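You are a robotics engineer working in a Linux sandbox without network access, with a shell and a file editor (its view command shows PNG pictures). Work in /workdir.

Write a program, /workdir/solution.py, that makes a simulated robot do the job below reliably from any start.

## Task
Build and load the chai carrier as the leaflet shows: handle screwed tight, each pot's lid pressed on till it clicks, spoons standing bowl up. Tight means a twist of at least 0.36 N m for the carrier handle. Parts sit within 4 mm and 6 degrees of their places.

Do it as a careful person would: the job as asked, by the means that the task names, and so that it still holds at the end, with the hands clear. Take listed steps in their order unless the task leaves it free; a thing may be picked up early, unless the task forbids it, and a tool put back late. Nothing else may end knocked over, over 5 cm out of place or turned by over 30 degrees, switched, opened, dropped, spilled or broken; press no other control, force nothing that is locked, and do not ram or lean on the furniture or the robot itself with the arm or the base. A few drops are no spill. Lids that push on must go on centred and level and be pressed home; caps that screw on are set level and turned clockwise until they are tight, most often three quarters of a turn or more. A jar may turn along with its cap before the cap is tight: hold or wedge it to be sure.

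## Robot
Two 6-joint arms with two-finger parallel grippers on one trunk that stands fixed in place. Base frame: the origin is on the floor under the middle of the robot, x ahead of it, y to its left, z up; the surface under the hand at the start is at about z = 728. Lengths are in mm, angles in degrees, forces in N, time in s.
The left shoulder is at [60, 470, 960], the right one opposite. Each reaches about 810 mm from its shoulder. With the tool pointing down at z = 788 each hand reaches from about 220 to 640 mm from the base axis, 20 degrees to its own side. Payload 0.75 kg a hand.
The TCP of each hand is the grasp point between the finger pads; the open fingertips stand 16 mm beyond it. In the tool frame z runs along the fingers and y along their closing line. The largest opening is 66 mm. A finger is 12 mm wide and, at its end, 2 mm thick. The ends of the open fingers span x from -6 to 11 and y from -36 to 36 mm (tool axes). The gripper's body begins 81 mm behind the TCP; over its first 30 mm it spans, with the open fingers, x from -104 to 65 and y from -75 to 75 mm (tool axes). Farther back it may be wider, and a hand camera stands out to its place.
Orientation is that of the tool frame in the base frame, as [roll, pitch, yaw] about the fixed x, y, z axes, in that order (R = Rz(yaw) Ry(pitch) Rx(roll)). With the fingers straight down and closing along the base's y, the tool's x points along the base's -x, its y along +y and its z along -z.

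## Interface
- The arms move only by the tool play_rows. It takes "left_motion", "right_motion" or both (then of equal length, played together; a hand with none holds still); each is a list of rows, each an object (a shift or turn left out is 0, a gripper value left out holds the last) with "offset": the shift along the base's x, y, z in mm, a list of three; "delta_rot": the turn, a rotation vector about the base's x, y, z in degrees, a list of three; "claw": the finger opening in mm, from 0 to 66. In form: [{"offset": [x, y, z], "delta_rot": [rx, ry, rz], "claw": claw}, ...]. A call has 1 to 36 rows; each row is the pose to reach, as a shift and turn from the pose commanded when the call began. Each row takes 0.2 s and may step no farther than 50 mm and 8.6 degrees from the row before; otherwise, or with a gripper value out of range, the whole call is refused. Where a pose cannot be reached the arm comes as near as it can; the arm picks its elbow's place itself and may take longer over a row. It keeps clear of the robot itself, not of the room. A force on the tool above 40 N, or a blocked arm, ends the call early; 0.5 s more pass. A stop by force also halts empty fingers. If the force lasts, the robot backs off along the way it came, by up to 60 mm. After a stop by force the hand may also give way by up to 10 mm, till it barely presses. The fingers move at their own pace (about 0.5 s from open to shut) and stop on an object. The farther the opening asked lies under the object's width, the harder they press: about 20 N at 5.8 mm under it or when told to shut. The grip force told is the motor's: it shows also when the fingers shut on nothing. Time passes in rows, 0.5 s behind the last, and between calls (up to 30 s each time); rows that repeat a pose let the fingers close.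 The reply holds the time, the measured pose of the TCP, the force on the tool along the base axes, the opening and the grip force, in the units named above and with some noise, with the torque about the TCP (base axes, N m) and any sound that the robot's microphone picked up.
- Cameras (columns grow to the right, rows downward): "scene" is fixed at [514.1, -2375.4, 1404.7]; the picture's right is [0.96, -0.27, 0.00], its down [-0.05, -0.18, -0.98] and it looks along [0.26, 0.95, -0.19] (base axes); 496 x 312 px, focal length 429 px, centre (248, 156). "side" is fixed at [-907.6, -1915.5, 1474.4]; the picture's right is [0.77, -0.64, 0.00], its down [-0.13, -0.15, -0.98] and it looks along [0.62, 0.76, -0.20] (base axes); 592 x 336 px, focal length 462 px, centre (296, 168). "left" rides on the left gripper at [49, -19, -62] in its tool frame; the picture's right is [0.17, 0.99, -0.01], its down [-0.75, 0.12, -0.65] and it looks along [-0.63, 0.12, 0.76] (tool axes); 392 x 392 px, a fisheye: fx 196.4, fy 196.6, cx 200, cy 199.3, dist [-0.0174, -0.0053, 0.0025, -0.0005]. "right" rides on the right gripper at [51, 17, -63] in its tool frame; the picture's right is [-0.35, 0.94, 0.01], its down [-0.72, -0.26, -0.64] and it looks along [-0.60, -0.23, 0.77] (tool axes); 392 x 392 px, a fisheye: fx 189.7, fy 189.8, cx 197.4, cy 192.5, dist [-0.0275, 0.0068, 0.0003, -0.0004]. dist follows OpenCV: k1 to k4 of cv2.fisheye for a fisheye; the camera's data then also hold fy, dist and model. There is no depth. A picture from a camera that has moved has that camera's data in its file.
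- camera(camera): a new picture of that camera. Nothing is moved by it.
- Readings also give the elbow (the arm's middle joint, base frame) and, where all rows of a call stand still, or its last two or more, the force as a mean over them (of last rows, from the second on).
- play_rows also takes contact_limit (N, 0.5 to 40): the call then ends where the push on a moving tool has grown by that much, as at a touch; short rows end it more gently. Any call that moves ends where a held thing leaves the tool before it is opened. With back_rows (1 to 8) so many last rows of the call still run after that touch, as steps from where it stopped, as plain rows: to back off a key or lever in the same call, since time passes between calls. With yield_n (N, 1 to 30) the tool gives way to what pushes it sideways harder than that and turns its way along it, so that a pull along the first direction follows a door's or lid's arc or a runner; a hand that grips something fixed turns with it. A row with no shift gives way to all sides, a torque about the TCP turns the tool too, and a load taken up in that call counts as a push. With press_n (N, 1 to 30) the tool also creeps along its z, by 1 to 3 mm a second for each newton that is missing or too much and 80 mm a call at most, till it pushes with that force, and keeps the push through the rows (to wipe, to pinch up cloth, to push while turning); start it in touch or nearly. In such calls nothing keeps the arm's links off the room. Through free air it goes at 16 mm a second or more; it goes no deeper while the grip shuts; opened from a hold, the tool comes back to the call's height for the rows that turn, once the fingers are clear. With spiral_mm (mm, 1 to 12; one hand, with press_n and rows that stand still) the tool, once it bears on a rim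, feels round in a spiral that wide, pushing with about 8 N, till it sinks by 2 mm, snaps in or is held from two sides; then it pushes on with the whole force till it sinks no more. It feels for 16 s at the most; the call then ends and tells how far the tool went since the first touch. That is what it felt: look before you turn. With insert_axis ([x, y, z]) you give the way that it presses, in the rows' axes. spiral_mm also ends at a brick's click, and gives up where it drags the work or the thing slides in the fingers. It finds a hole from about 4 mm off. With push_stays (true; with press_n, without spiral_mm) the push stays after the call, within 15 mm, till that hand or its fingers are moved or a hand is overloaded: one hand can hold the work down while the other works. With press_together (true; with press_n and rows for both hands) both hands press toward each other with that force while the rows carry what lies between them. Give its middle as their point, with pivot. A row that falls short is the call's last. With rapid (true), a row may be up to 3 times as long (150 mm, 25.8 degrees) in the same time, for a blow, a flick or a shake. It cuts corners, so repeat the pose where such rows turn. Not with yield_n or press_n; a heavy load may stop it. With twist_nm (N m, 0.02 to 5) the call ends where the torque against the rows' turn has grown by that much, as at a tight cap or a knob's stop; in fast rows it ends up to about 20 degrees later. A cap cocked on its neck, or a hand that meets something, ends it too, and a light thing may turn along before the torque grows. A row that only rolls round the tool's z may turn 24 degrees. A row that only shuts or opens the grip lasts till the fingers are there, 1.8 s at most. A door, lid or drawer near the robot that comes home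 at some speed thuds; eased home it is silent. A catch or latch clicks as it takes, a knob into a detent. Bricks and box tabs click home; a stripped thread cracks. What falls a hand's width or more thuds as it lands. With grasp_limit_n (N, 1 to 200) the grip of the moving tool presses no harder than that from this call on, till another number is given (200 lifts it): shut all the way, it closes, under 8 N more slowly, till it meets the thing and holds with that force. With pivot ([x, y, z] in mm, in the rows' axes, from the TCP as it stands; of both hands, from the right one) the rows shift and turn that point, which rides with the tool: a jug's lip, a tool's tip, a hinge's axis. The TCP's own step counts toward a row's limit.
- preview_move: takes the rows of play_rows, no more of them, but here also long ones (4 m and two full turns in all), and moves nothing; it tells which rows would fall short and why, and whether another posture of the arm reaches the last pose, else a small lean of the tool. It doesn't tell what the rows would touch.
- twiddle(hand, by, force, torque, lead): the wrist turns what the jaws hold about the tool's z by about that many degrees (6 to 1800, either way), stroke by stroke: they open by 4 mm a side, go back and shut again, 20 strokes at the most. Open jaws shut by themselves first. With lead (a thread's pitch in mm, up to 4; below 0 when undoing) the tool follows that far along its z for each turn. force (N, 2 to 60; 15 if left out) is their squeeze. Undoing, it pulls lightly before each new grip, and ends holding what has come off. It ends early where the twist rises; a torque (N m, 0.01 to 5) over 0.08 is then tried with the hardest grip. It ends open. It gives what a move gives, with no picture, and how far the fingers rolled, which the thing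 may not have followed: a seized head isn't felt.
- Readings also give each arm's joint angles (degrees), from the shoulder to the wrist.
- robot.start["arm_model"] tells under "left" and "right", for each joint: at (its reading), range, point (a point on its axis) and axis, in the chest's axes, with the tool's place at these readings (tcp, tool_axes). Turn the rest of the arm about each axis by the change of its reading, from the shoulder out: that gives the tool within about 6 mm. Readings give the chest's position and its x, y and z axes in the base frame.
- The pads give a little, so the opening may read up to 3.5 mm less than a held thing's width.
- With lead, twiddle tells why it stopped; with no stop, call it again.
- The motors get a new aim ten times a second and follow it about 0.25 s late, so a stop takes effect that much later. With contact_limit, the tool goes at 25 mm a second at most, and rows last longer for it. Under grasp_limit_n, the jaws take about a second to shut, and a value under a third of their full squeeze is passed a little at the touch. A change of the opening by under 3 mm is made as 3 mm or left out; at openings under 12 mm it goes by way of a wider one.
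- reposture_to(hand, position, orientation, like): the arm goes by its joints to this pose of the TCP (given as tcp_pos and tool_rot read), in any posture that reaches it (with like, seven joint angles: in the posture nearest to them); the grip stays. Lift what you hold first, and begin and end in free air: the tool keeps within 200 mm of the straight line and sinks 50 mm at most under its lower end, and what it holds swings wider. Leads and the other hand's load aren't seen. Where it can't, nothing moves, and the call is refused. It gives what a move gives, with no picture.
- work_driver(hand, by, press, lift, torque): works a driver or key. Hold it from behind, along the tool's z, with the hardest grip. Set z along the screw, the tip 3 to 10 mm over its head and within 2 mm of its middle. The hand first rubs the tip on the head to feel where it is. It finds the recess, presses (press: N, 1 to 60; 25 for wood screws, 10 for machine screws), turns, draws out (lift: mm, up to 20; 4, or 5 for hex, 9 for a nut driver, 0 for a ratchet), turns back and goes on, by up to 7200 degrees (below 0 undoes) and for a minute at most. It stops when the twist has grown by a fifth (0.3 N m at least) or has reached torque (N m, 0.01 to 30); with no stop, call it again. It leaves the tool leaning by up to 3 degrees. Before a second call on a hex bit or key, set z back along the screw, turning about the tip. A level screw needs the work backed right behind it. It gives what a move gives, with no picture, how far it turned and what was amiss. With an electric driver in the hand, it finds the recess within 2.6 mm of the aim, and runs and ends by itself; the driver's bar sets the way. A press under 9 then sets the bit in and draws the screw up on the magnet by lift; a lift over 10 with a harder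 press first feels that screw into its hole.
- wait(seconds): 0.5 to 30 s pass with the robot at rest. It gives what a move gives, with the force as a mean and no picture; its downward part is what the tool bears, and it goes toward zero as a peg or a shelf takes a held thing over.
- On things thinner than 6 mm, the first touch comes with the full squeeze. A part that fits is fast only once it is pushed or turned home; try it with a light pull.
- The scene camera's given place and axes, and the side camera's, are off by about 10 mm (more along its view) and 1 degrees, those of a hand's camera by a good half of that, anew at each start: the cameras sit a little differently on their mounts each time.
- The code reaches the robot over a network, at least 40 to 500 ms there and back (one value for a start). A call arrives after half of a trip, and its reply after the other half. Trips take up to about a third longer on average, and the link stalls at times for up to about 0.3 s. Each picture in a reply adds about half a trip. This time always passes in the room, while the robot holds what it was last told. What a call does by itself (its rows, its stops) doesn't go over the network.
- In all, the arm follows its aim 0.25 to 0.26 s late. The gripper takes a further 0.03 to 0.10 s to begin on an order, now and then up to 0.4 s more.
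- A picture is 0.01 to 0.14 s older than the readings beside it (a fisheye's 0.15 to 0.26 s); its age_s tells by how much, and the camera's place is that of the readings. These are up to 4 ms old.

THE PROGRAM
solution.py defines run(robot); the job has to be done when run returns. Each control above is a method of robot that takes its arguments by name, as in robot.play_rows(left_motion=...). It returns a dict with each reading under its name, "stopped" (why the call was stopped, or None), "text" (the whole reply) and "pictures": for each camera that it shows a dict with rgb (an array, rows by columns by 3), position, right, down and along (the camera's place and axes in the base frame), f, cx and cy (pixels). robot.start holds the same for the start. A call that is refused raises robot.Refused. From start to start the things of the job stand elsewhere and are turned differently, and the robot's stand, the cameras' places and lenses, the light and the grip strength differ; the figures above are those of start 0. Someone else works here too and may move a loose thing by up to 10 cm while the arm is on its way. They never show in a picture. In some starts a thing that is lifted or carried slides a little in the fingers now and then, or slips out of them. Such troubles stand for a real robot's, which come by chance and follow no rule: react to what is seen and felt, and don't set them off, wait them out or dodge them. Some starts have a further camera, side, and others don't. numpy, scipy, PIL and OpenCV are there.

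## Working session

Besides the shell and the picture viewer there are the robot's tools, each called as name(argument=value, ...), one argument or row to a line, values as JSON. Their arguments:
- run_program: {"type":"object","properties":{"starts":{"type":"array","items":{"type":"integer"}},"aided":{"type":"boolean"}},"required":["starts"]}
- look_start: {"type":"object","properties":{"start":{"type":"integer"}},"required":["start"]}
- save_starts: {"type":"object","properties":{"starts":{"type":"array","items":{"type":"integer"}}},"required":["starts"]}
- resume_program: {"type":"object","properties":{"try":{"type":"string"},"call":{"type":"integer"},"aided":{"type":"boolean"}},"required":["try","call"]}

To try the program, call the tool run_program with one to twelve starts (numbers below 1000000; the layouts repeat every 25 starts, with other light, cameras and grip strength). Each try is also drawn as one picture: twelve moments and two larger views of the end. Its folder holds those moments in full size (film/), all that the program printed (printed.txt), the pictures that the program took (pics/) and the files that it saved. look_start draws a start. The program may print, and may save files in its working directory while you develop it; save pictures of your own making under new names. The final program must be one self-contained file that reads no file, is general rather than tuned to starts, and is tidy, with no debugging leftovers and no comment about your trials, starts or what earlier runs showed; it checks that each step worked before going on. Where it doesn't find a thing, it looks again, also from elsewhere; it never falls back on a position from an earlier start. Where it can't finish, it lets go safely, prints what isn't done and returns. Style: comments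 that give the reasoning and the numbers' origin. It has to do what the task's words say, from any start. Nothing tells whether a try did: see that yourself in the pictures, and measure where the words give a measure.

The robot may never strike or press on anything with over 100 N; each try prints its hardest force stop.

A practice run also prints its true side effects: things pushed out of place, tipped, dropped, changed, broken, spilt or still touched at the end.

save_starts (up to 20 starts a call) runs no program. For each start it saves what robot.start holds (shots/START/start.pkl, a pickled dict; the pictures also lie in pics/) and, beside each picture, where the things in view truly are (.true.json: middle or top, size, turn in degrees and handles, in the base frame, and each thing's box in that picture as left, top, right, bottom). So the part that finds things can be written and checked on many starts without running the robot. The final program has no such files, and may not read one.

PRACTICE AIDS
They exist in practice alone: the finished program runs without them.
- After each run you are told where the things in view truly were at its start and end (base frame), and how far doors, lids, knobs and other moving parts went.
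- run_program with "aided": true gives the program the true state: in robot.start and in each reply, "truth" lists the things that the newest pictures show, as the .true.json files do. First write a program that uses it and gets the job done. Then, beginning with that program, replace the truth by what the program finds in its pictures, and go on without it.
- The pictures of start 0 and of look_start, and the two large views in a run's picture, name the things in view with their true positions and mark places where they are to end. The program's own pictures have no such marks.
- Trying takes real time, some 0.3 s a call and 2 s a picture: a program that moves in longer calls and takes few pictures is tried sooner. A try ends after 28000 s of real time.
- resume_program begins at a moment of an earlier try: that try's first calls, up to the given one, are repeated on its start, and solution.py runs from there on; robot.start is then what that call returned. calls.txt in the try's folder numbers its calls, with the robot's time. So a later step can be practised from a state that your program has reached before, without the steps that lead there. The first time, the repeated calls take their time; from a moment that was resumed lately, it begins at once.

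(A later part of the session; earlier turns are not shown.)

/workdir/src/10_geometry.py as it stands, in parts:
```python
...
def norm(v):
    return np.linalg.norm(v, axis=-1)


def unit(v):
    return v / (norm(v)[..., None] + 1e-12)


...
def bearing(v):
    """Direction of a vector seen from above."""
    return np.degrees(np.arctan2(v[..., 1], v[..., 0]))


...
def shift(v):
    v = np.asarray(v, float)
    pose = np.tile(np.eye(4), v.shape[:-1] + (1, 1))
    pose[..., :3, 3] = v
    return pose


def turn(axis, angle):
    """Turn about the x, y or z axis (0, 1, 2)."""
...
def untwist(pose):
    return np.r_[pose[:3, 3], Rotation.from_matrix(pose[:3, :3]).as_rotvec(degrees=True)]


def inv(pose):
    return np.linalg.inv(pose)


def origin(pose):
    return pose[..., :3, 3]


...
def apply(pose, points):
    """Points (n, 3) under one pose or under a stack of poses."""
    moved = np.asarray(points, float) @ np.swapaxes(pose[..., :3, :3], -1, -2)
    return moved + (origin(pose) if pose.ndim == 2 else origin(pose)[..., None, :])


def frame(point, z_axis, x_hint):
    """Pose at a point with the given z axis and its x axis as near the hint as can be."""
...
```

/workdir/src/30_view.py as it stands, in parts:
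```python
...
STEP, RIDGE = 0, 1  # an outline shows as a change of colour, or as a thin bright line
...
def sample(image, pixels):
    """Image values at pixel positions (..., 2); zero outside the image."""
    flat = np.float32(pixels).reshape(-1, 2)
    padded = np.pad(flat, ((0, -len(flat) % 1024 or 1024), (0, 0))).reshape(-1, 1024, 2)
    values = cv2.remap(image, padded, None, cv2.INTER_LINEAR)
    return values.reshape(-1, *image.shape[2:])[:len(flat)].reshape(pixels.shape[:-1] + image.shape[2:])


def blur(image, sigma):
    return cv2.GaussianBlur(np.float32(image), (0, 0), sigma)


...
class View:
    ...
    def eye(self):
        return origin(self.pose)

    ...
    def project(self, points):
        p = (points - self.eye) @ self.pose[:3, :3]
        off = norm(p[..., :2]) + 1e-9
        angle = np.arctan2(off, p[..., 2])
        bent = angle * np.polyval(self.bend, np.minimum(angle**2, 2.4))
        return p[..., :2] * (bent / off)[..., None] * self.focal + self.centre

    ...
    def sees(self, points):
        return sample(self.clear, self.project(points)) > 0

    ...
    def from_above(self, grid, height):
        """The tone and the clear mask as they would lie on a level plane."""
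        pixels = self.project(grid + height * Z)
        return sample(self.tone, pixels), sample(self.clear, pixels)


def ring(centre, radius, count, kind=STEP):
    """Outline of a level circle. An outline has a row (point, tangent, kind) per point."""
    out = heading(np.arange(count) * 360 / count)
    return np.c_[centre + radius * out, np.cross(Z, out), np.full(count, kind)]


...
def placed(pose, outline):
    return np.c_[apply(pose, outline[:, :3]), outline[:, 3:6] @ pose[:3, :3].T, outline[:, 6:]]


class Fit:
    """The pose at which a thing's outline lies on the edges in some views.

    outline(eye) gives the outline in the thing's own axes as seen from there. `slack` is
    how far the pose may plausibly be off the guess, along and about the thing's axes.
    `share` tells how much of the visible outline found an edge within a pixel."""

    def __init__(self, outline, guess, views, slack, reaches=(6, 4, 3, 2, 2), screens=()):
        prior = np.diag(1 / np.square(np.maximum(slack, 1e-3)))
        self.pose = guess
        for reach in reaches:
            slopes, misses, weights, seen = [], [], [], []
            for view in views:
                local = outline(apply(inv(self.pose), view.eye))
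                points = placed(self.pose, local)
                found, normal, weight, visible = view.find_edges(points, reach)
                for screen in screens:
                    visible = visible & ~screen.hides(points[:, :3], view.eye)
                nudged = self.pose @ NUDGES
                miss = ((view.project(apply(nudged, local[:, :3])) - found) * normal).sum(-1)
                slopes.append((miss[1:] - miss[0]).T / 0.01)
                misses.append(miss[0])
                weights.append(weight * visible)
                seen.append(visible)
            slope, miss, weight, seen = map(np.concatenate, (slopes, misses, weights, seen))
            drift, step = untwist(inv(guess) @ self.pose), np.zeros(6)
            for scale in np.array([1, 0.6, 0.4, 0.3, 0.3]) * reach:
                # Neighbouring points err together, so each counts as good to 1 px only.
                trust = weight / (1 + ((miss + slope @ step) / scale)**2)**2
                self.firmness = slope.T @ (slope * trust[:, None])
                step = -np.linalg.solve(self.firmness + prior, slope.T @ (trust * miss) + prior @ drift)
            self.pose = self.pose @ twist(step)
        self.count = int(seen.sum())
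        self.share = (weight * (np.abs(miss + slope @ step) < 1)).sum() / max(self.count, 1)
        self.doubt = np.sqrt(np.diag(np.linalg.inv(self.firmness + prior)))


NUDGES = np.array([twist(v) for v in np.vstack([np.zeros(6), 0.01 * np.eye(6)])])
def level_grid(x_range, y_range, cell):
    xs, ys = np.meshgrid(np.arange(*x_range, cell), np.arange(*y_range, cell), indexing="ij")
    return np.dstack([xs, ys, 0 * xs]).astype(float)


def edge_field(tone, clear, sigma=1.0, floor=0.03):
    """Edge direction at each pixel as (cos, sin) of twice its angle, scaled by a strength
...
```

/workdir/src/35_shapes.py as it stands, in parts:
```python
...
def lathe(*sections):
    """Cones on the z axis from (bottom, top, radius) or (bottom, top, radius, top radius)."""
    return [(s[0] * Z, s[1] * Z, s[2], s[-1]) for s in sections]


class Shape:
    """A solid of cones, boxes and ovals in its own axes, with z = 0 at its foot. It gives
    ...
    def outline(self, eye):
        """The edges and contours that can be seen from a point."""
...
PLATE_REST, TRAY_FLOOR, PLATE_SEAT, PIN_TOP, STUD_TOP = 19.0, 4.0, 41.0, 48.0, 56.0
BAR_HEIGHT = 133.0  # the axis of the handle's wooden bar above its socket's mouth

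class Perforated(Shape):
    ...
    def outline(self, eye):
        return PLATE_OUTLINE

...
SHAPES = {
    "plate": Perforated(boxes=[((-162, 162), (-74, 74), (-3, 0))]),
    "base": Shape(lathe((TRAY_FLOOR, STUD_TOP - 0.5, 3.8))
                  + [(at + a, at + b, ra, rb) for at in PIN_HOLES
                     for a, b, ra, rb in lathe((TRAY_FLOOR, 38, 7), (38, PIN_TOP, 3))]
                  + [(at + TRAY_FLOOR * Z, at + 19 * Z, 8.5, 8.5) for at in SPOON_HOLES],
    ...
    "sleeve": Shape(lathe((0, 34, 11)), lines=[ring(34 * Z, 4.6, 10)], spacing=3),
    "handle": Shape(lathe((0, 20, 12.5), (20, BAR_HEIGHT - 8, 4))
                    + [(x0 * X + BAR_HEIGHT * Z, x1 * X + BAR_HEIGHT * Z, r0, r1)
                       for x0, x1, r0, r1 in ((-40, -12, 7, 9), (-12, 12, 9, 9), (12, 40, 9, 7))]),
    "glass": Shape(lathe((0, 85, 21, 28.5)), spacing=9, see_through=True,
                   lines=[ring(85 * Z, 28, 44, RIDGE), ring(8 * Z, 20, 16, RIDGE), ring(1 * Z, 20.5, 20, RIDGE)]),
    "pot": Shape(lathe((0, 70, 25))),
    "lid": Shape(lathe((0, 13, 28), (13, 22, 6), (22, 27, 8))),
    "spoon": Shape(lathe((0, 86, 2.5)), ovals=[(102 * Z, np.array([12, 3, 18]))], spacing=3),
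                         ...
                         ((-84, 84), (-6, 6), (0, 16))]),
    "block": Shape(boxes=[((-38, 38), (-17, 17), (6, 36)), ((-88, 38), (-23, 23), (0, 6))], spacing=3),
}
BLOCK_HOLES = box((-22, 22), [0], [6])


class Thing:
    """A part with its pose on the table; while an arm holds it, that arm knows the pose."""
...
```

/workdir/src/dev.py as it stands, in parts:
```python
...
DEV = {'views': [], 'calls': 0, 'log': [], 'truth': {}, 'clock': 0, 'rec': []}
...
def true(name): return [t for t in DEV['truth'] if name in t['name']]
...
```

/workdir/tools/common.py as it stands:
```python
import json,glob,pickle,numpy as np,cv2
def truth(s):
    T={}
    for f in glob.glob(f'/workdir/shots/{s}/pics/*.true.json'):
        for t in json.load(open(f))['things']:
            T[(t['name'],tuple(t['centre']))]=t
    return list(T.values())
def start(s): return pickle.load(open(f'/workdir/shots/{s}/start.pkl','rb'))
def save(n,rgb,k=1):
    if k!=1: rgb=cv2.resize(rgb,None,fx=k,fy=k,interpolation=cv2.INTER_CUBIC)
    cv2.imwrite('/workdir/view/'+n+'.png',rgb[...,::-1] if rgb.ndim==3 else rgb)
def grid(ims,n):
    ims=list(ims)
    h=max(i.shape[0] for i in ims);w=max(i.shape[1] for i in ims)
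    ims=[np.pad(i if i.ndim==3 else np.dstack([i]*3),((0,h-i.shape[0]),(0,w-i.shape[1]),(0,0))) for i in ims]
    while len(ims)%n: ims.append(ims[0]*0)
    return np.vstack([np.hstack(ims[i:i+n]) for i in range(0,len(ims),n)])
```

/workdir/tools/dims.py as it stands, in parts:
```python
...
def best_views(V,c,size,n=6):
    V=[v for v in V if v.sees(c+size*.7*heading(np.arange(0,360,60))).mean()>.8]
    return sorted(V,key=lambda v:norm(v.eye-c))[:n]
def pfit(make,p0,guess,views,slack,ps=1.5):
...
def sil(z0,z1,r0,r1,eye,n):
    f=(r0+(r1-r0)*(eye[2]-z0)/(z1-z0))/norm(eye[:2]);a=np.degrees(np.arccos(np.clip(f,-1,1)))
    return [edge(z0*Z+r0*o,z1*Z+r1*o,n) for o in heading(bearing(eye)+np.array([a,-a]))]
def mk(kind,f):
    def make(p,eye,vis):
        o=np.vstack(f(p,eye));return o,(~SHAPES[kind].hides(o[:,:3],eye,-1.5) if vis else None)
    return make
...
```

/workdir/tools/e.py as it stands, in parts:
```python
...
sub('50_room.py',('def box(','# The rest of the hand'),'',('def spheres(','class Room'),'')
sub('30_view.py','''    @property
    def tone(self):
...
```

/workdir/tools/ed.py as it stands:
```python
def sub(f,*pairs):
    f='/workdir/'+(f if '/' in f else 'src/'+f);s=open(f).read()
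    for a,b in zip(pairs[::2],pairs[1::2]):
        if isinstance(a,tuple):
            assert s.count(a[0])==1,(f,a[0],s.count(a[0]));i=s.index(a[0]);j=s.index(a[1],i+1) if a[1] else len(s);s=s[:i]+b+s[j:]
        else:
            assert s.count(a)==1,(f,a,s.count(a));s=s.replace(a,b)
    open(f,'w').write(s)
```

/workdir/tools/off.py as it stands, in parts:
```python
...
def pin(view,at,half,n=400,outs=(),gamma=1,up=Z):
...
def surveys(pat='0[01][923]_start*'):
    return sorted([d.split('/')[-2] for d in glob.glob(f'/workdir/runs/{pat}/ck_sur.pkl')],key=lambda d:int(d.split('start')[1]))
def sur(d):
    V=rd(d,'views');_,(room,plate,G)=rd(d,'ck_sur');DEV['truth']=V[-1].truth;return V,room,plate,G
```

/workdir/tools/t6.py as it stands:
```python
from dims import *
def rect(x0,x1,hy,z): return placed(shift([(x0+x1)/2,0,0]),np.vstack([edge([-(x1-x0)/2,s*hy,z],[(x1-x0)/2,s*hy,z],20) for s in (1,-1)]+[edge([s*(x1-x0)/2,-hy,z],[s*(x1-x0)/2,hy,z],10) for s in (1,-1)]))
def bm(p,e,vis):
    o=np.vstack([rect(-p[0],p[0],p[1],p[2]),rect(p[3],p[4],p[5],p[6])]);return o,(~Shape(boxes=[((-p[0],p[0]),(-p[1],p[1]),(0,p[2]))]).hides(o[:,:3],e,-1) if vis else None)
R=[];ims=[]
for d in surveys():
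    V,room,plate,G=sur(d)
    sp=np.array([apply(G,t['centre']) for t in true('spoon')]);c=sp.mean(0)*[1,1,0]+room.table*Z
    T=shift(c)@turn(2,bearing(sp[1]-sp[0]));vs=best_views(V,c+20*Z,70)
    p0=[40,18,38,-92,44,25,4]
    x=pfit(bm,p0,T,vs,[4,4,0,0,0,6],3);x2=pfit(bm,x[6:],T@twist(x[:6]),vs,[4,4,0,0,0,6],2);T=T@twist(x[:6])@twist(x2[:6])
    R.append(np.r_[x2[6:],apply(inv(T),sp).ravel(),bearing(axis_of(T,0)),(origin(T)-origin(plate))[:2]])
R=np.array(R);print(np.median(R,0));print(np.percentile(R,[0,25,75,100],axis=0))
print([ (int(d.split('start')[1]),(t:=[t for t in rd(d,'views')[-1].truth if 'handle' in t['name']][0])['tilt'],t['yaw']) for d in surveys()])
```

```bash
cd /workdir/tools && sed -i 's/p0=\[40,18,38,-92,44,25,4\]/p0=[40,22,35,-100,41,28,4]/; $d' t6.py && python3 t6.py && cat > t7.py <<'E'
from dims import *
def hp(t,G):
    best=None
    for s in (1,-1):
        yield G@shift(t['centre'])@turn(2,t['yaw'])@turn(0,s*t['tilt'])@shift(-71*Z)
def bar(x0,x1,r0,r1,z,e,n):
    at=frame(z*Z,X,Y);return [placed(at,o) for o in sil(x0,x1,r0,r1,apply(inv(at),e),n)]
hm=mk('handle',lambda p,e:sil(2,17,p[0],p[0],e,8)+[ring(0*Z,p[0],20),ring(p[1]*Z,p[0],20)]+sil(30,120,p[2],p[2],e,20)+bar(-36,-16,p[3],p[4],p[5],e,8)+bar(16,36,p[4],p[3],p[5],e,8)+bar(-12,12,p[7],p[7],p[5],e,8)+[placed(frame(p[5]*Z+s*p[6]*X,X,Y),ring(0,p[3]-.3,16)) for s in (1,-1)])
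def oval(c,r,e):
    circle=placed(frame(0*Z,(e-c)/r,X+Y+Z),ring(0,1,30));return np.c_[c+circle[:,:3]*r,unit(circle[:,3:6]*r),circle[:,6]]
sm=mk('spoon',lambda p,e:sil(35,80,p[0],p[0],e,14)+[oval(p[1]*Z,np.array(p[2:5]),e)])
R=[];S=[]
for d in surveys():
    V,room,plate,G=sur(d);t=true('handle')[0];vs=best_views(V,apply(G,t['centre']),75)
    f=max([Fit(SHAPES['handle'].outline,T,vs,[5,5,5,3,3,6]) for T in hp(t,G)],key=lambda f:f.share)
    R.append(np.r_[f.share,pfit(hm,[12.5,20,4,7.3,8.7,133,40,9],f.pose,vs,[3,3,3,2,2,3])[6:]])
    for t in true('spoon'):
        T=G@shift(t['centre'])@turn(2,t['yaw'])@shift(-60*Z);vs=best_views(V,apply(T,90*Z),30)
        f=Fit(lambda e:(lambda o:o[o[:,2]>33])(SHAPES['spoon'].outline(e)),T,vs,[3,3,.3,3,3,10])
        S.append(np.r_[f.share,pfit(sm,[2.5,102,12,3.5,18],f.pose,vs,[2,2,0,2,2,5])[6:]])
for R in (R,S): print(np.percentile(R,[0,25,50,75,100],axis=0))
E
python3 t7.py
```

```text
[  40.17   22.19   34.81  -99.86   40.25   29.65    4.98  -22.21    0.05   66.     21.19   -0.01   66.    -81.4   -15.78 -298.84]
[[  39.62   21.51   33.93 -100.46   37.09   27.64    3.03  -25.     -2.93   66.     18.23   -4.83   66.   -111.66 -113.19 -363.9 ]
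 [  40.09   22.1    34.47 -100.1    39.58   29.45    4.64  -22.78   -1.04   66.     20.19   -1.36   66.    -90.62  -43.72 -305.36]
 [  40.26   22.21   35.23  -99.66   40.62   29.7     5.22  -21.63    0.81   66.     22.7     0.68   66.    -73.47   15.13 -294.05]
 [  40.49   22.38   36.99  -98.69   41.91   30.09    6.44  -18.9     2.92   67.     24.26    3.69   67.    -53.39   49.58 -277.16]]
[[  0.56  10.14  18.3    2.7    6.09   8.18 131.07  38.82   8.18]
 [  0.66  11.05  19.02   3.34   6.61   8.7  131.52  39.52   9.08]
 [  0.69  11.45  19.4    3.59   6.9    9.12 131.96  39.75   9.26]
 [  0.71  11.99  19.58   3.89   7.36   9.4  132.33  39.94   9.49]
 [  0.78  12.45  19.92   4.49   7.77   9.73 133.55  40.9   10.2 ]]
[[  0.6    2.16  99.86  11.13   0.91  16.14]
 [  0.71   2.61 101.09  12.06   2.48  17.47]
 [  0.77   2.7  101.46  12.22   2.89  17.84]
 [  0.79   2.77 101.76  12.35   3.18  18.24]
 [  0.92   3.26 103.1   12.58   3.76  18.73]]
```

```bash
cd /workdir/tools && python3 - <<'E'
from ed import sub
sub('35_shapes.py',
'lathe((0, 20, 12.5), (20, BAR_HEIGHT - 8, 4))','lathe((0, 20, 12.3), (20, 26, 12.2, 4), (26, BAR_HEIGHT - 8, 4))',
'BAR_HEIGHT = 133.0','BAR_HEIGHT = 132.5',
'((-40, -12, 7, 9), (-12, 12, 9, 9), (12, 40, 9, 7))','((-40, -14, 7, 9.3), (-14, 14, 9.3, 9.3), (14, 40, 9.3, 7))',
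'ring(85 * Z, 28, 44, RIDGE), ring(8 * Z, 20, 16, RIDGE), ring(1 * Z, 20.5, 20, RIDGE)','ring(85 * Z, 27.7, 44, RIDGE), ring(7 * Z, 20, 16, RIDGE), ring(1 * Z, 20, 20, RIDGE)',
'lathe((0, 70, 25))','lathe((0, 70, 24.7))',
'lathe((0, 13, 28), (13, 22, 6), (22, 27, 8))','lathe((0, 11, 28), (11, 22, 6), (22, 27, 8))',
'boxes=[((-38, 38), (-17, 17), (6, 36)), ((-88, 38), (-23, 23), (0, 6))]','boxes=[((-40, 40), (-22, 22), (6, 36)), ((-100, 40), (-30, 30), (0, 6))]')
E
cat > t8.py <<'E'
from off import *
def fused(views,grid,height):
    total,weight=0,1e-3
    for view in views:
        tone,clear=view.from_above(grid,height)
        way=view.eye-grid-height*Z
        w=np.float32(clear*(way[...,2]/norm(way))*(200/norm(way))**3)
        total=total+edge_field(tone,clear,.7)*w[...,None];weight=weight+w
    return total/(weight[...,None]+.1)
V,room,plate,G=sur(sys.argv[1])
g=level_grid((160,860),(-620,560),2)
ims=[]
for h in (85,70,35,11):
    t=time.time();f=fused(V[20:],g,room.table+h);print(time.time()-t)
    ims.append(np.uint8(np.clip(norm(f)*300,0,255))[::-1,::-1])
save('a',grid(ims,2))
E
python3 t8.py 013_start20
```

```text
0.47650885581970215
0.4791402816772461
0.4595832824707031
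0.45302820205688477
```

View /workdir/view/a.png

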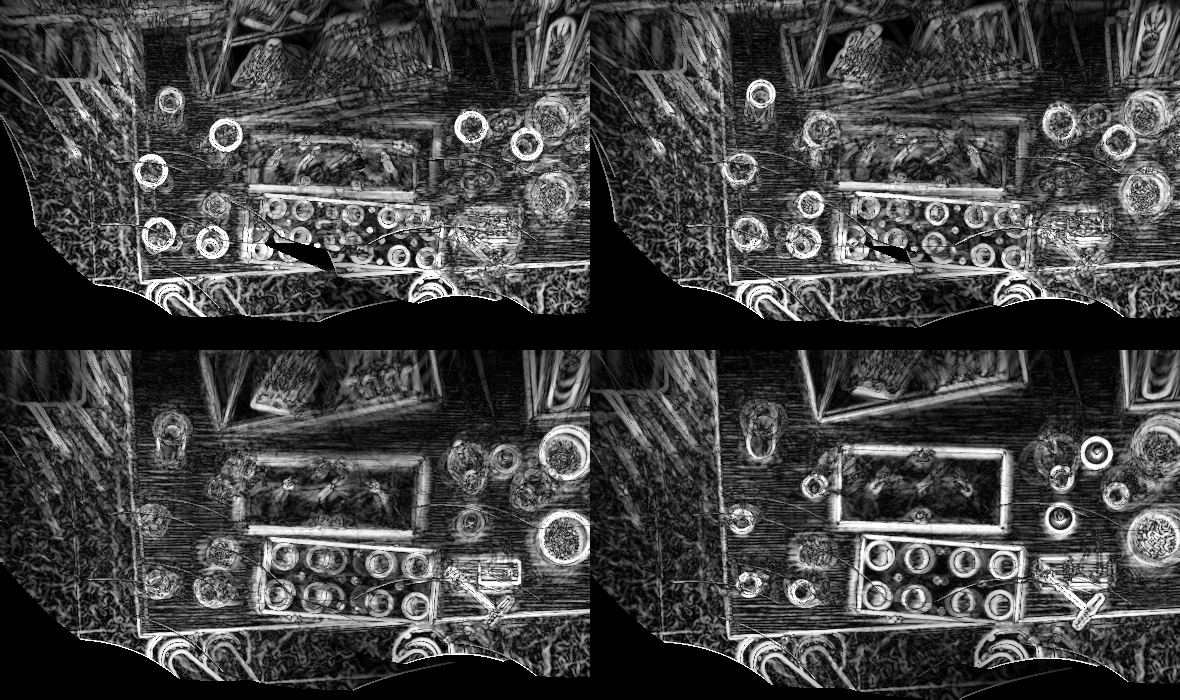

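```bash
cd /workdir/tools && cat > t9.py <<'E'
from off import *
ims=[]
for d in surveys()[int(sys.argv[1]):][:12]:
    V,room,plate,G=sur(d)
    c=origin(plate)
    g=level_grid((c[0]-150,c[0]+520),(c[1]-800,c[1]+450),2.4)
    tot,W=0,1e-9
    for v in V[20:]:
        tone,clear=v.from_above(g,room.table);way=v.eye-g-room.table*Z
        w=clear*(200/norm(way))**14;tot=tot+(np.exp(tone)-60)*w[...,None];W=W+w
    ims.append(cv2.putText(np.uint8(np.clip(tot/W[...,None],0,255))[::-1,::-1].copy(),d.split('start')[1],(5,20),0,.6,(255,255,0),2))
save('a',grid(ims,3))
E
python3 t9.py 12
```

```text
(no output)
```

View /workdir/view/a.png

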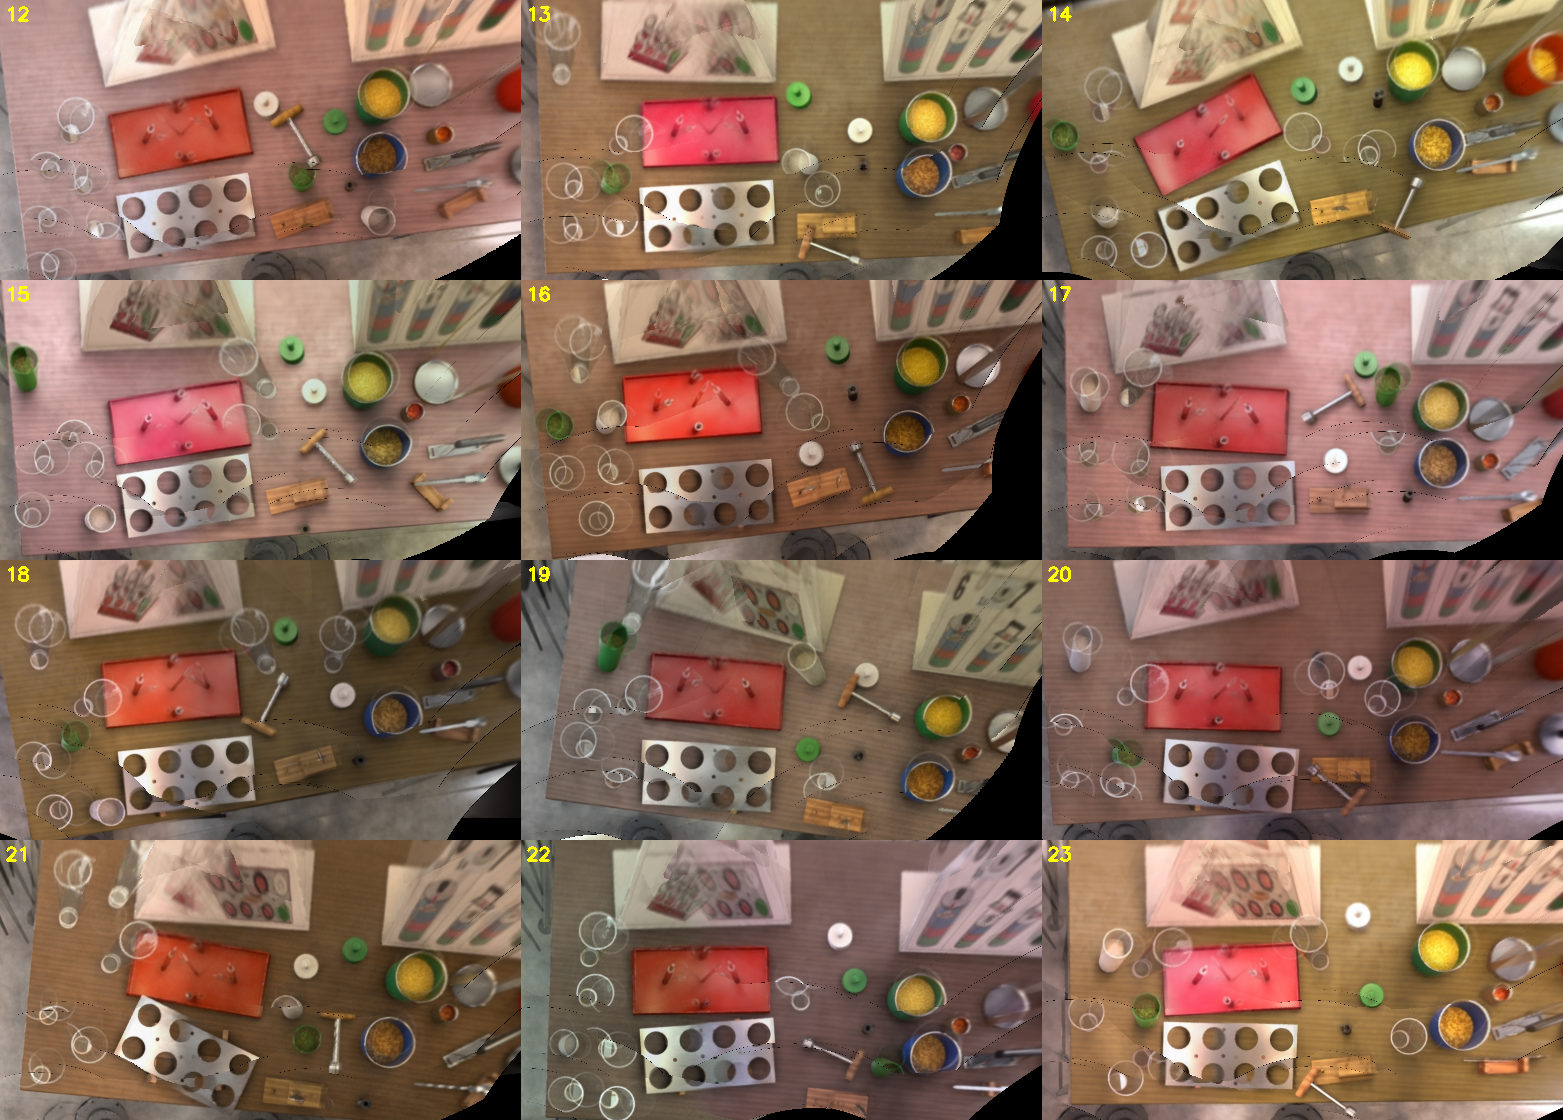

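```bash
cd /workdir && cat > src/45_find.py <<'E'
# --------------------------------------------------------------------------------------
# Finding things. Seen from anywhere, a level rim falls on the same spot of a plane at its
# own height; so the edges of all views are laid on that plane and searched for the rim.
# --------------------------------------------------------------------------------------
CELL = 2.0
# The ways a thing can rest: its pose on the table, the height of the rim or contour that is
# searched for, and the turn after which it looks the same. The first is the usual way.
ON_SIDE = turn(0, 90)
RESTS = {
    "plate": [(shift(PLATE_REST * Z), PLATE_REST, 180)],
    "base": [(np.eye(4), 10, 180)],
    "sleeve": [(np.eye(4), 34, 0), (shift(11 * Z) @ ON_SIDE, 11, 180)],
    "handle": [(shift(12.5 * Z) @ turn(0, 91.4), 11, 360), (shift(3 * Z), BAR_HEIGHT + 3, 180)],
    "glass": [(np.eye(4), 85, 0), (shift(21 * Z) @ turn(0, 85), 25, 360)],
    "pot": [(np.eye(4), 70, 0), (shift(25 * Z) @ ON_SIDE, 25, 360)],
    "lid": [(np.eye(4), 11, 0)],
    "spoon": [(shift(3 * Z) @ ON_SIDE, 3, 360)],
    "rest": [(np.eye(4), 16, 180)],
    "block": [(np.eye(4), 36, 360)],
    "bowl": [(np.eye(4), 55, 0)],
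    "leaflet": [(np.eye(4), 2, 360)],
}
# How far a resting thing may be off: along x, y and z of the room, then about them.
STANDING, LYING = (8, 8, 0.7, 0.1, 0.1, 8), (8, 8, 3, 3, 3, 8)


def laid_flat(views, grid, height):
    """The views' edge field and their darkness against the surroundings, on a level plane.
    Near and steep views count most."""
    total, weights = 0.0, 0.1
    for view in views:
        tone, clear = view.from_above(grid, height)
        way = view.eye - grid - height * Z
        weight = np.float32(clear * way[..., 2] / 200 * (200 / norm(way))**4)[..., None]
        light = tone.max(2) * clear
        dark = blur(light, 9) / (blur(clear, 9) + 1e-3) - blur(light, 2) / (blur(clear, 2) + 1e-3)
        total, weights = total + np.dstack([edge_field(tone, clear, 0.7), dark]) * weight, weights + weight
    return total / weights


def match(field, outline):
    """How much of a level outline lies on edges along it, with its origin at each cell."""
    half = int(np.abs(outline[:, :2]).max() / CELL) + 4
    angle = 2 * np.radians(bearing(outline[:, 3:6]) + 90)
    span = np.arange(-half, half + 1)[:, None]
    rows, columns = (np.exp(-(span - outline[:, k] / CELL)**2) for k in (0, 1))
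    return sum(cv2.filter2D(field[..., k], -1, np.float32(rows * wave(angle) @ columns.T), borderType=cv2.BORDER_CONSTANT)
               for k, wave in enumerate((np.cos, np.sin))) / (np.pi * len(outline))


def guesses(kind, rest, views, grid, table, count, yaws=None):
    """The likeliest poses of a thing that rests in a given way, each with its score."""
    pose, height, period = rest
    shape, field = SHAPES[kind], laid_flat(views, grid, table + height)
    pose = shift(-apply(pose, shape.middle) * [1, 1, 0]) @ pose
    outline = placed(pose, shape.outline(apply(inv(pose), [1, 1, 1e4])))
    outline = outline[np.abs(outline[:, 2] - height) < 8]
    if yaws is None:
        yaws = np.arange(0, period + 0.1, 220 / norm(outline[:, :2]).max())  # steps of 4 mm
    best, turned = np.full(grid.shape[:2], -1.0), np.zeros(grid.shape[:2])
    for yaw in yaws:
        score = match(field, placed(turn(2, yaw), outline))
        turned, best = np.where(score > best, yaw, turned), np.maximum(score, best)
    if kind == "sleeve":  # small and black: its darkness tells more than its rim
        best = best / 2 + ndimage.maximum_filter(laid_flat(views, grid, table + height * 0.7)[..., 2], 2)
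    peaks = np.argwhere(best == ndimage.maximum_filter(best, 15))
    peaks = sorted(map(tuple, peaks), key=lambda at: -best[at])[:count]
    return [(best[at], shift(grid[at] + table * Z) @ turn(2, turned[at]) @ pose) for at in peaks]


def best_views(thing, views, count=4):
    """The nearest views that have most of a thing in them."""
    corners = apply(thing.pose, thing.shape.corners)
    worth = [view.sees(corners).mean()**2 / norm(view.eye - thing.middle) for view in views]
    return [views[i] for i in np.argsort(worth)[::-1][:count] if worth[i] > 0]


def colour(thing, views):
    """The thing's tone in the views, less that of the views as a whole."""
    inner = [piece.mean(0) + 0.6 * (piece - piece.mean(0)) for piece in thing.shape.pieces]
    points = apply(thing.pose, np.vstack(inner))
    return np.median(np.vstack([sample(v.tone, v.project(points))[v.sees(points)] - v.tone[v.clear > 0].mean(0)
                                for v in views] + [np.zeros(3)]), 0)


E
cd tools && python3 - <<'E'
from ed import sub
sub('30_view.py',
'''how far the pose may plausibly be off the guess, along and about the thing's axes.
    `share`''','''how far the pose may plausibly be off the guess, along and about the axes of `about`.
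    `share`''',
'''screens=()):
        prior = np.diag(1 / np.square(np.maximum(slack, 1e-3)))
''','''screens=(), about=None):
        offset = np.eye(4) if about is None else inv(about) @ guess
        root = np.array([untwist(n) for n in offset @ NUDGES[1:] @ inv(offset)]) / 0.01 / np.maximum(slack, 0.01)
        prior = root @ root.T
''')
sub('35_shapes.py','''(0, 6))], spacing=3),
''','''(0, 6))], spacing=3),
    "bowl": Shape(lathe((0, 55, 52)), spacing=6),
    "leaflet": Shape(boxes=[((-207, 207), (0, 150), (0, 2))]),
''')
E
cat > t10.py <<'E'
from off import *
N={'glass':6,'pot':2,'lid':2,'sleeve':1,'handle':1,'base':1,'block':1,'bowl':2}
R={k:[] for k in N}
for d in surveys():
    V,room,plate,G=sur(d);V=V[20:];c=origin(plate)
    g=level_grid((c[0]-190,c[0]+440),(c[1]-620,c[1]+480),CELL)
    for k in sys.argv[1].split(','):
        tr=[apply(G,t['centre']) for t in DEV['truth'] if t['name'].endswith(k)]
        if k=='block': tr=[np.mean([apply(G,t['centre']) for t in true('spoon')],0)]
        C=[]
        for rest in RESTS[k][:2 if k=='handle' else 1]:
            for s,T in guesses(k,rest,V,g,room.table,N[k]+3,np.arange(-135,-45,1.5) if k in('base','block') else None):
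                t=Thing(k,T);vs=best_views(t,V)
                if not vs: continue
                f=Fit(t.shape.outline,T,vs,LYING if k=='handle' else STANDING,(4,3,2),about=shift(t.middle));t.pose=f.pose
                e=min([norm((x-(origin(t.pose) if k=='block' else t.middle))[:2]) for x in tr]+[999])
                C.append(np.r_[int(d.split('start')[1]),e,s,f.share,s*f.share,colour(t,vs)])
        C=np.array(C);R[k].append(C);good=C[:,1]<8
        if k=='bowl': print(C[:,2:4].T);continue
        if good.sum()<N[k] or C[good,4].min()<C[~good,4].max()*1.3: print(d,k);print(C)
for k in R:
    if R[k] and k!='bowl':
        C=np.vstack(R[k]);good=C[:,1]<8;print(k);print(np.percentile(C[good,1:],[0,50,100],axis=0));print(np.percentile(C[~good,1:],[50,100],axis=0))
E
(python3 t10.py glass,pot,lid > /tmp/a.txt 2>&1 & python3 t10.py sleeve,handle,base,block > /tmp/b.txt 2>&1; wait); cat /tmp/a.txt /tmp/b.txt
```

```text
009_start0 glass
[[  0.     1.74   0.77   0.76   0.59   0.07   0.07   0.09]
 [  0.     1.87   0.76   0.68   0.52   0.1    0.08   0.09]
 [  0.     1.53   0.75   0.71   0.53  -0.09  -0.04   0.  ]
 [  0.     1.85   0.73   0.76   0.55   0.08   0.08   0.08]
 [  0.    60.92   0.45   0.18   0.08   0.08   0.07  -0.34]
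 [  0.   356.07   0.39   0.14   0.05  -0.     0.09   0.15]
 [  0.   116.43   0.35   0.15   0.05  -0.09  -0.18  -0.48]
 [  0.    71.75   0.33   0.16   0.05   0.12   0.18   0.17]
 [  0.   209.39   0.32   0.12   0.04  -0.12  -0.07  -0.03]]
012_start2 pot
[[  2.     1.     0.75   0.95   0.72   0.1    0.14   0.13]
 [  2.     2.29   0.69   0.49   0.34  -0.48  -0.21  -0.42]
 [  2.   106.06   0.58   0.5    0.29  -0.     0.01  -0.  ]
 [  2.   187.59   0.56   0.47   0.26  -0.14  -0.15  -0.16]
 [  2.   153.32   0.53   0.45   0.24  -0.02  -0.02  -0.05]]
012_start6 glass
[[  6.     1.24   0.76   0.83   0.63  -0.1   -0.13  -0.15]
 [  6.     1.19   0.74   0.71   0.52  -0.02  -0.02  -0.04]
 [  6.     0.68   0.7    0.86   0.6   -0.01  -0.03  -0.01]
 [  6.     2.24   0.66   0.66   0.43  -0.02   0.04   0.07]
 [  6.     1.76   0.49   0.53   0.26   0.06   0.11   0.15]
 [  6.   173.56   0.49   0.18   0.09   0.21   0.21  -0.27]
 [  6.   277.     0.45   0.23   0.1   -0.13  -0.16  -0.26]
 [  6.   166.43   0.36   0.11   0.04  -0.06  -0.02  -0.01]
 [  6.    86.35   0.36   0.16   0.06   0.14   0.2    0.19]]
012_start7 glass
[[  7.     1.77   0.72   0.82   0.59  -0.02   0.01   0.03]
 [  7.     2.39   0.69   0.81   0.56   0.02   0.03   0.04]
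 [  7.     0.62   0.68   0.78   0.53   0.05   0.02   0.04]
 [  7.     0.12   0.65   0.75   0.49   0.05   0.07   0.07]
 [  7.     0.33   0.63   0.73   0.46   0.04   0.08   0.09]
 [  7.   160.     0.46   0.16   0.07  -0.41  -0.36  -0.46]
 [  7.   180.69   0.43   0.26   0.11  -0.03  -0.1   -0.22]
 [  7.   199.05   0.41   0.09   0.04   0.22   0.29   0.26]
 [  7.   147.15   0.38   0.11   0.04  -0.26  -0.3   -0.31]]
012_start7 pot
[[  7.     0.58   0.7    0.45   0.32  -0.33  -0.18  -0.46]
 [  7.     0.49   0.67   0.82   0.55   0.11   0.17   0.16]
 [  7.   665.53   0.63   0.48   0.3    0.27   0.42   0.47]
 [  7.   425.1    0.44   0.31   0.13  -0.08  -0.13  -0.12]
 [  7.   107.89   0.41   0.41   0.17   0.     0.07   0.07]]
012_start8 pot
[[  8.     3.73   0.72   0.63   0.45  -0.44  -0.15  -0.36]
 [  8.    74.87   0.53   0.45   0.23   0.01   0.    -0.01]
 [  8.     4.12   0.5    0.53   0.27  -0.07  -0.05   0.02]
 [  8.   133.66   0.5    0.37   0.18   0.1    0.06   0.05]
 [  8.   177.86   0.47   0.33   0.16   0.03   0.04   0.01]]
013_start15 lid
[[ 15.     1.8    0.85   0.7    0.59   0.27   0.41   0.45]
 [ 15.   266.25   0.63   0.25   0.16  -0.08  -0.13  -0.11]
 [ 15.   519.27   0.63   0.23   0.15  -0.24  -0.28  -0.27]
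 [ 15.   491.48   0.62   0.22   0.14  -0.1   -0.11  -0.09]
 [ 15.   595.52   0.62   0.51   0.31   0.21   0.19   0.15]]
013_start18 lid
[[ 18.     2.96   0.89   0.72   0.64   0.52   0.57   0.66]
 [ 18.   287.24   0.74   0.22   0.16  -0.23  -0.24  -0.31]
 [ 18.   484.56   0.67   0.22   0.15  -0.26  -0.24  -0.32]
 [ 18.   356.47   0.67   0.19   0.13  -0.29  -0.3   -0.37]
 [ 18.   329.98   0.65   0.25   0.16  -0.24  -0.25  -0.36]]
013_start20 pot
[[ 20.     2.59   0.71   0.53   0.38  -0.42  -0.18  -0.48]
 [ 20.     1.06   0.7    0.92   0.64   0.11   0.16   0.17]
 [ 20.    75.82   0.58   0.52   0.3   -0.02  -0.02  -0.03]
 [ 20.   630.52   0.56   0.47   0.26  -0.1   -0.08  -0.05]
 [ 20.   136.95   0.5    0.33   0.16   0.03   0.02   0.01]]
013_start21 glass
[[ 21.     3.81   0.81   0.74   0.6    0.04   0.06   0.04]
 [ 21.     4.     0.8    0.83   0.66   0.05   0.03   0.02]
 [ 21.     3.86   0.78   0.82   0.64   0.07   0.07   0.05]
 [ 21.     4.08   0.72   0.81   0.59   0.06   0.04   0.09]
 [ 21.     3.58   0.64   0.81   0.52   0.12   0.2    0.22]
 [ 21.   670.04   0.4    0.13   0.05  -0.45  -0.06  -0.26]
 [ 21.   777.86   0.38   0.18   0.07  -0.22  -0.26  -0.3 ]
 [ 21.   657.08   0.37   0.21   0.08  -0.05  -0.13  -0.29]
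 [ 21.   457.36   0.33   0.13   0.04   0.01   0.07   0.11]]
glass
[[ 0.04  0.4   0.53  0.26 -0.16 -0.15 -0.16]
 [ 1.46  0.74  0.79  0.58  0.    0.02  0.02]
 [ 5.04  0.84  0.95  0.76  0.18  0.27  0.29]]
[[174.43   0.4    0.18   0.07  -0.06  -0.08  -0.28]
 [777.86   0.52   0.27   0.12   0.25   0.29   0.3 ]]
pot
[[ 0.2   0.5   0.41  0.27 -0.63 -0.26 -0.69]
 [ 1.72  0.7   0.69  0.46 -0.2  -0.05 -0.18]
 [ 5.34  0.77  0.95  0.72  0.25  0.28  0.29]]
[[153.7    0.5    0.4    0.2   -0.02  -0.01  -0.02]
 [667.3    0.63   0.57   0.3    0.27   0.42   0.47]]
lid
[[ 0.39  0.58  0.64  0.4  -0.36  0.09 -0.22]
 [ 1.67  0.79  0.76  0.6   0.27  0.41  0.45]
 [ 4.6   0.91  0.91  0.75  0.52  0.6   0.66]]
[[380.98   0.65   0.27   0.17  -0.21  -0.24  -0.28]
 [595.52   0.77   0.51   0.31   0.21   0.19   0.15]]
012_start3 handle
[[  3.   261.68   0.33   0.39   0.13  -0.12  -0.26  -0.32]
 [  3.   424.7    0.25   0.27   0.07  -0.01  -0.26  -0.34]
 [  3.   422.41   0.25   0.35   0.09  -0.    -0.01  -0.09]
 [  3.   515.4    0.25   0.29   0.07  -0.1   -0.16  -0.23]
 [  3.   251.26   0.46   0.22   0.1    0.18  -0.21  -0.29]
 [  3.   276.13   0.45   0.36   0.16   0.04  -0.01   0.03]
 [  3.   402.3    0.44   0.27   0.12  -0.    -0.02   0.01]
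 [  3.   432.23   0.44   0.2    0.09  -0.07  -0.15  -0.22]]
012_start4 sleeve
[[  4.     7.45   0.57   0.34   0.19  -0.53  -0.58  -0.56]
 [  4.   160.92   0.44   0.13   0.06  -0.08  -0.     0.01]
 [  4.   513.33   0.41   0.24   0.1   -0.24  -0.33  -0.28]
 [  4.   402.66   0.4    0.47   0.19  -0.17  -0.11  -0.27]]
012_start9 block
[[  9.    11.03   0.5    0.74   0.37   0.19   0.16  -0.01]
 [  9.   599.89   0.32   0.34   0.11   0.15   0.14   0.09]
 [  9.   131.04   0.31   0.31   0.1   -0.19  -0.09  -0.04]
 [  9.   311.8    0.3    0.26   0.08   0.    -0.06  -0.25]]
013_start20 sleeve
[[ 20.   454.67   0.42   0.2    0.08  -0.17  -0.17  -0.16]
 [ 20.   414.26   0.37   0.3    0.11  -0.24  -0.22  -0.24]
 [ 20.   431.99   0.32   0.13   0.04   0.1    0.17   0.2 ]
 [ 20.   198.42   0.31   0.29   0.09  -0.27  -0.15  -0.13]]
sleeve
[[ 0.25  0.45  0.34  0.19 -0.83 -0.79 -0.79]
 [ 2.    0.58  0.82  0.46 -0.51 -0.45 -0.39]
 [ 7.45  0.79  0.97  0.77 -0.34 -0.29 -0.24]]
[[458.25   0.41   0.27   0.11  -0.26  -0.25  -0.28]
 [884.11   0.72   0.56   0.31   0.1    0.17   0.2 ]]
handle
[[ 0.26  0.41  0.52  0.24  0.05 -0.   -0.25]
 [ 2.08  0.48  0.66  0.31  0.16  0.09 -0.  ]
 [ 5.36  0.56  0.8   0.41  0.29  0.23  0.13]]
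[[292.28   0.38   0.3    0.1   -0.01  -0.14  -0.16]
 [830.42   0.49   0.49   0.2    0.34   0.3    0.36]]
base
[[ 0.77  0.51  0.72  0.43 -0.05 -0.32 -0.24]
 [ 1.49  0.58  0.85  0.49  0.05 -0.18 -0.11]
 [ 2.64  0.62  0.89  0.54  0.2  -0.08 -0.02]]
[[188.95   0.34   0.29   0.1    0.09   0.1    0.2 ]
 [220.87   0.57   0.41   0.19   0.34   0.33   0.42]]
block
[[ 0.13  0.29  0.61  0.22  0.13 -0.03 -0.21]
 [ 1.68  0.49  0.76  0.39  0.21  0.1  -0.07]
 [ 3.74  0.58  0.87  0.46  0.36  0.23  0.01]]
[[264.75   0.31   0.28   0.09  -0.04  -0.06  -0.11]
 [665.05   0.5    0.74   0.37   0.23   0.24   0.25]]
```

```bash
cd /workdir/tools && cat > t11.py <<'E'
from off import *
ims=[]
for d,k in [('009_start0','glass'),('012_start6','glass'),('012_start7','glass'),('013_start21','glass'),('013_start15','lid'),('013_start18','lid'),('013_start20','sleeve'),('012_start4','sleeve'),('012_start3','handle')]:
    V,room,plate,G=sur(d);V=V[20:];c=origin(plate)
    g=level_grid((c[0]-190,c[0]+520),(c[1]-620,c[1]+480),CELL)
    C=guesses(k,RESTS[k][k=='handle'],V,g,room.table,30)
    for t in truth(int(d.split('start')[1])):
        if t['name'].endswith(k):
            p=apply(G,t['centre']);e=[norm((apply(T,SHAPES[k].middle)-p)[:2]) for s,T in C];i=np.argmin(e)
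            if e[i]>6 or i>5:
                print(d,k,p-c,i,e[i],C[i][0])
                for v in best_views(Thing(k,shift(p-SHAPES[k].middle)),V,2): ims.append(pin(v,p,80,250,gamma=.8))
save('a',grid(ims,6))
E
python3 t11.py
```

```text
009_start0 glass [420.01 332.4   24.  ] 6 3.12162993860967 0.38456863164901733
009_start0 glass [ 422.24 -210.62   24.  ] 19 2.233243436993882 0.2531818449497223
012_start6 glass [ 314.53 -166.13   24.  ] 10 3.9393822885394165 0.33290064334869385
012_start7 glass [367.89 267.53  23.  ] 9 2.161450185132828 0.3720257580280304
013_start21 glass [377.56 169.97  24.  ] 10 2.5617395908298257 0.3161930739879608
013_start21 glass [327.26 287.84  24.  ] 4 6.1009449595339476 0.6399638652801514
013_start20 sleeve [ 270.4  -219.98   -2.  ] 26 16.884280218772446 0.234034962952137
012_start3 handle [ -95.6  -238.76   58.  ] 8 4.538339592122878 0.37794405221939087
```

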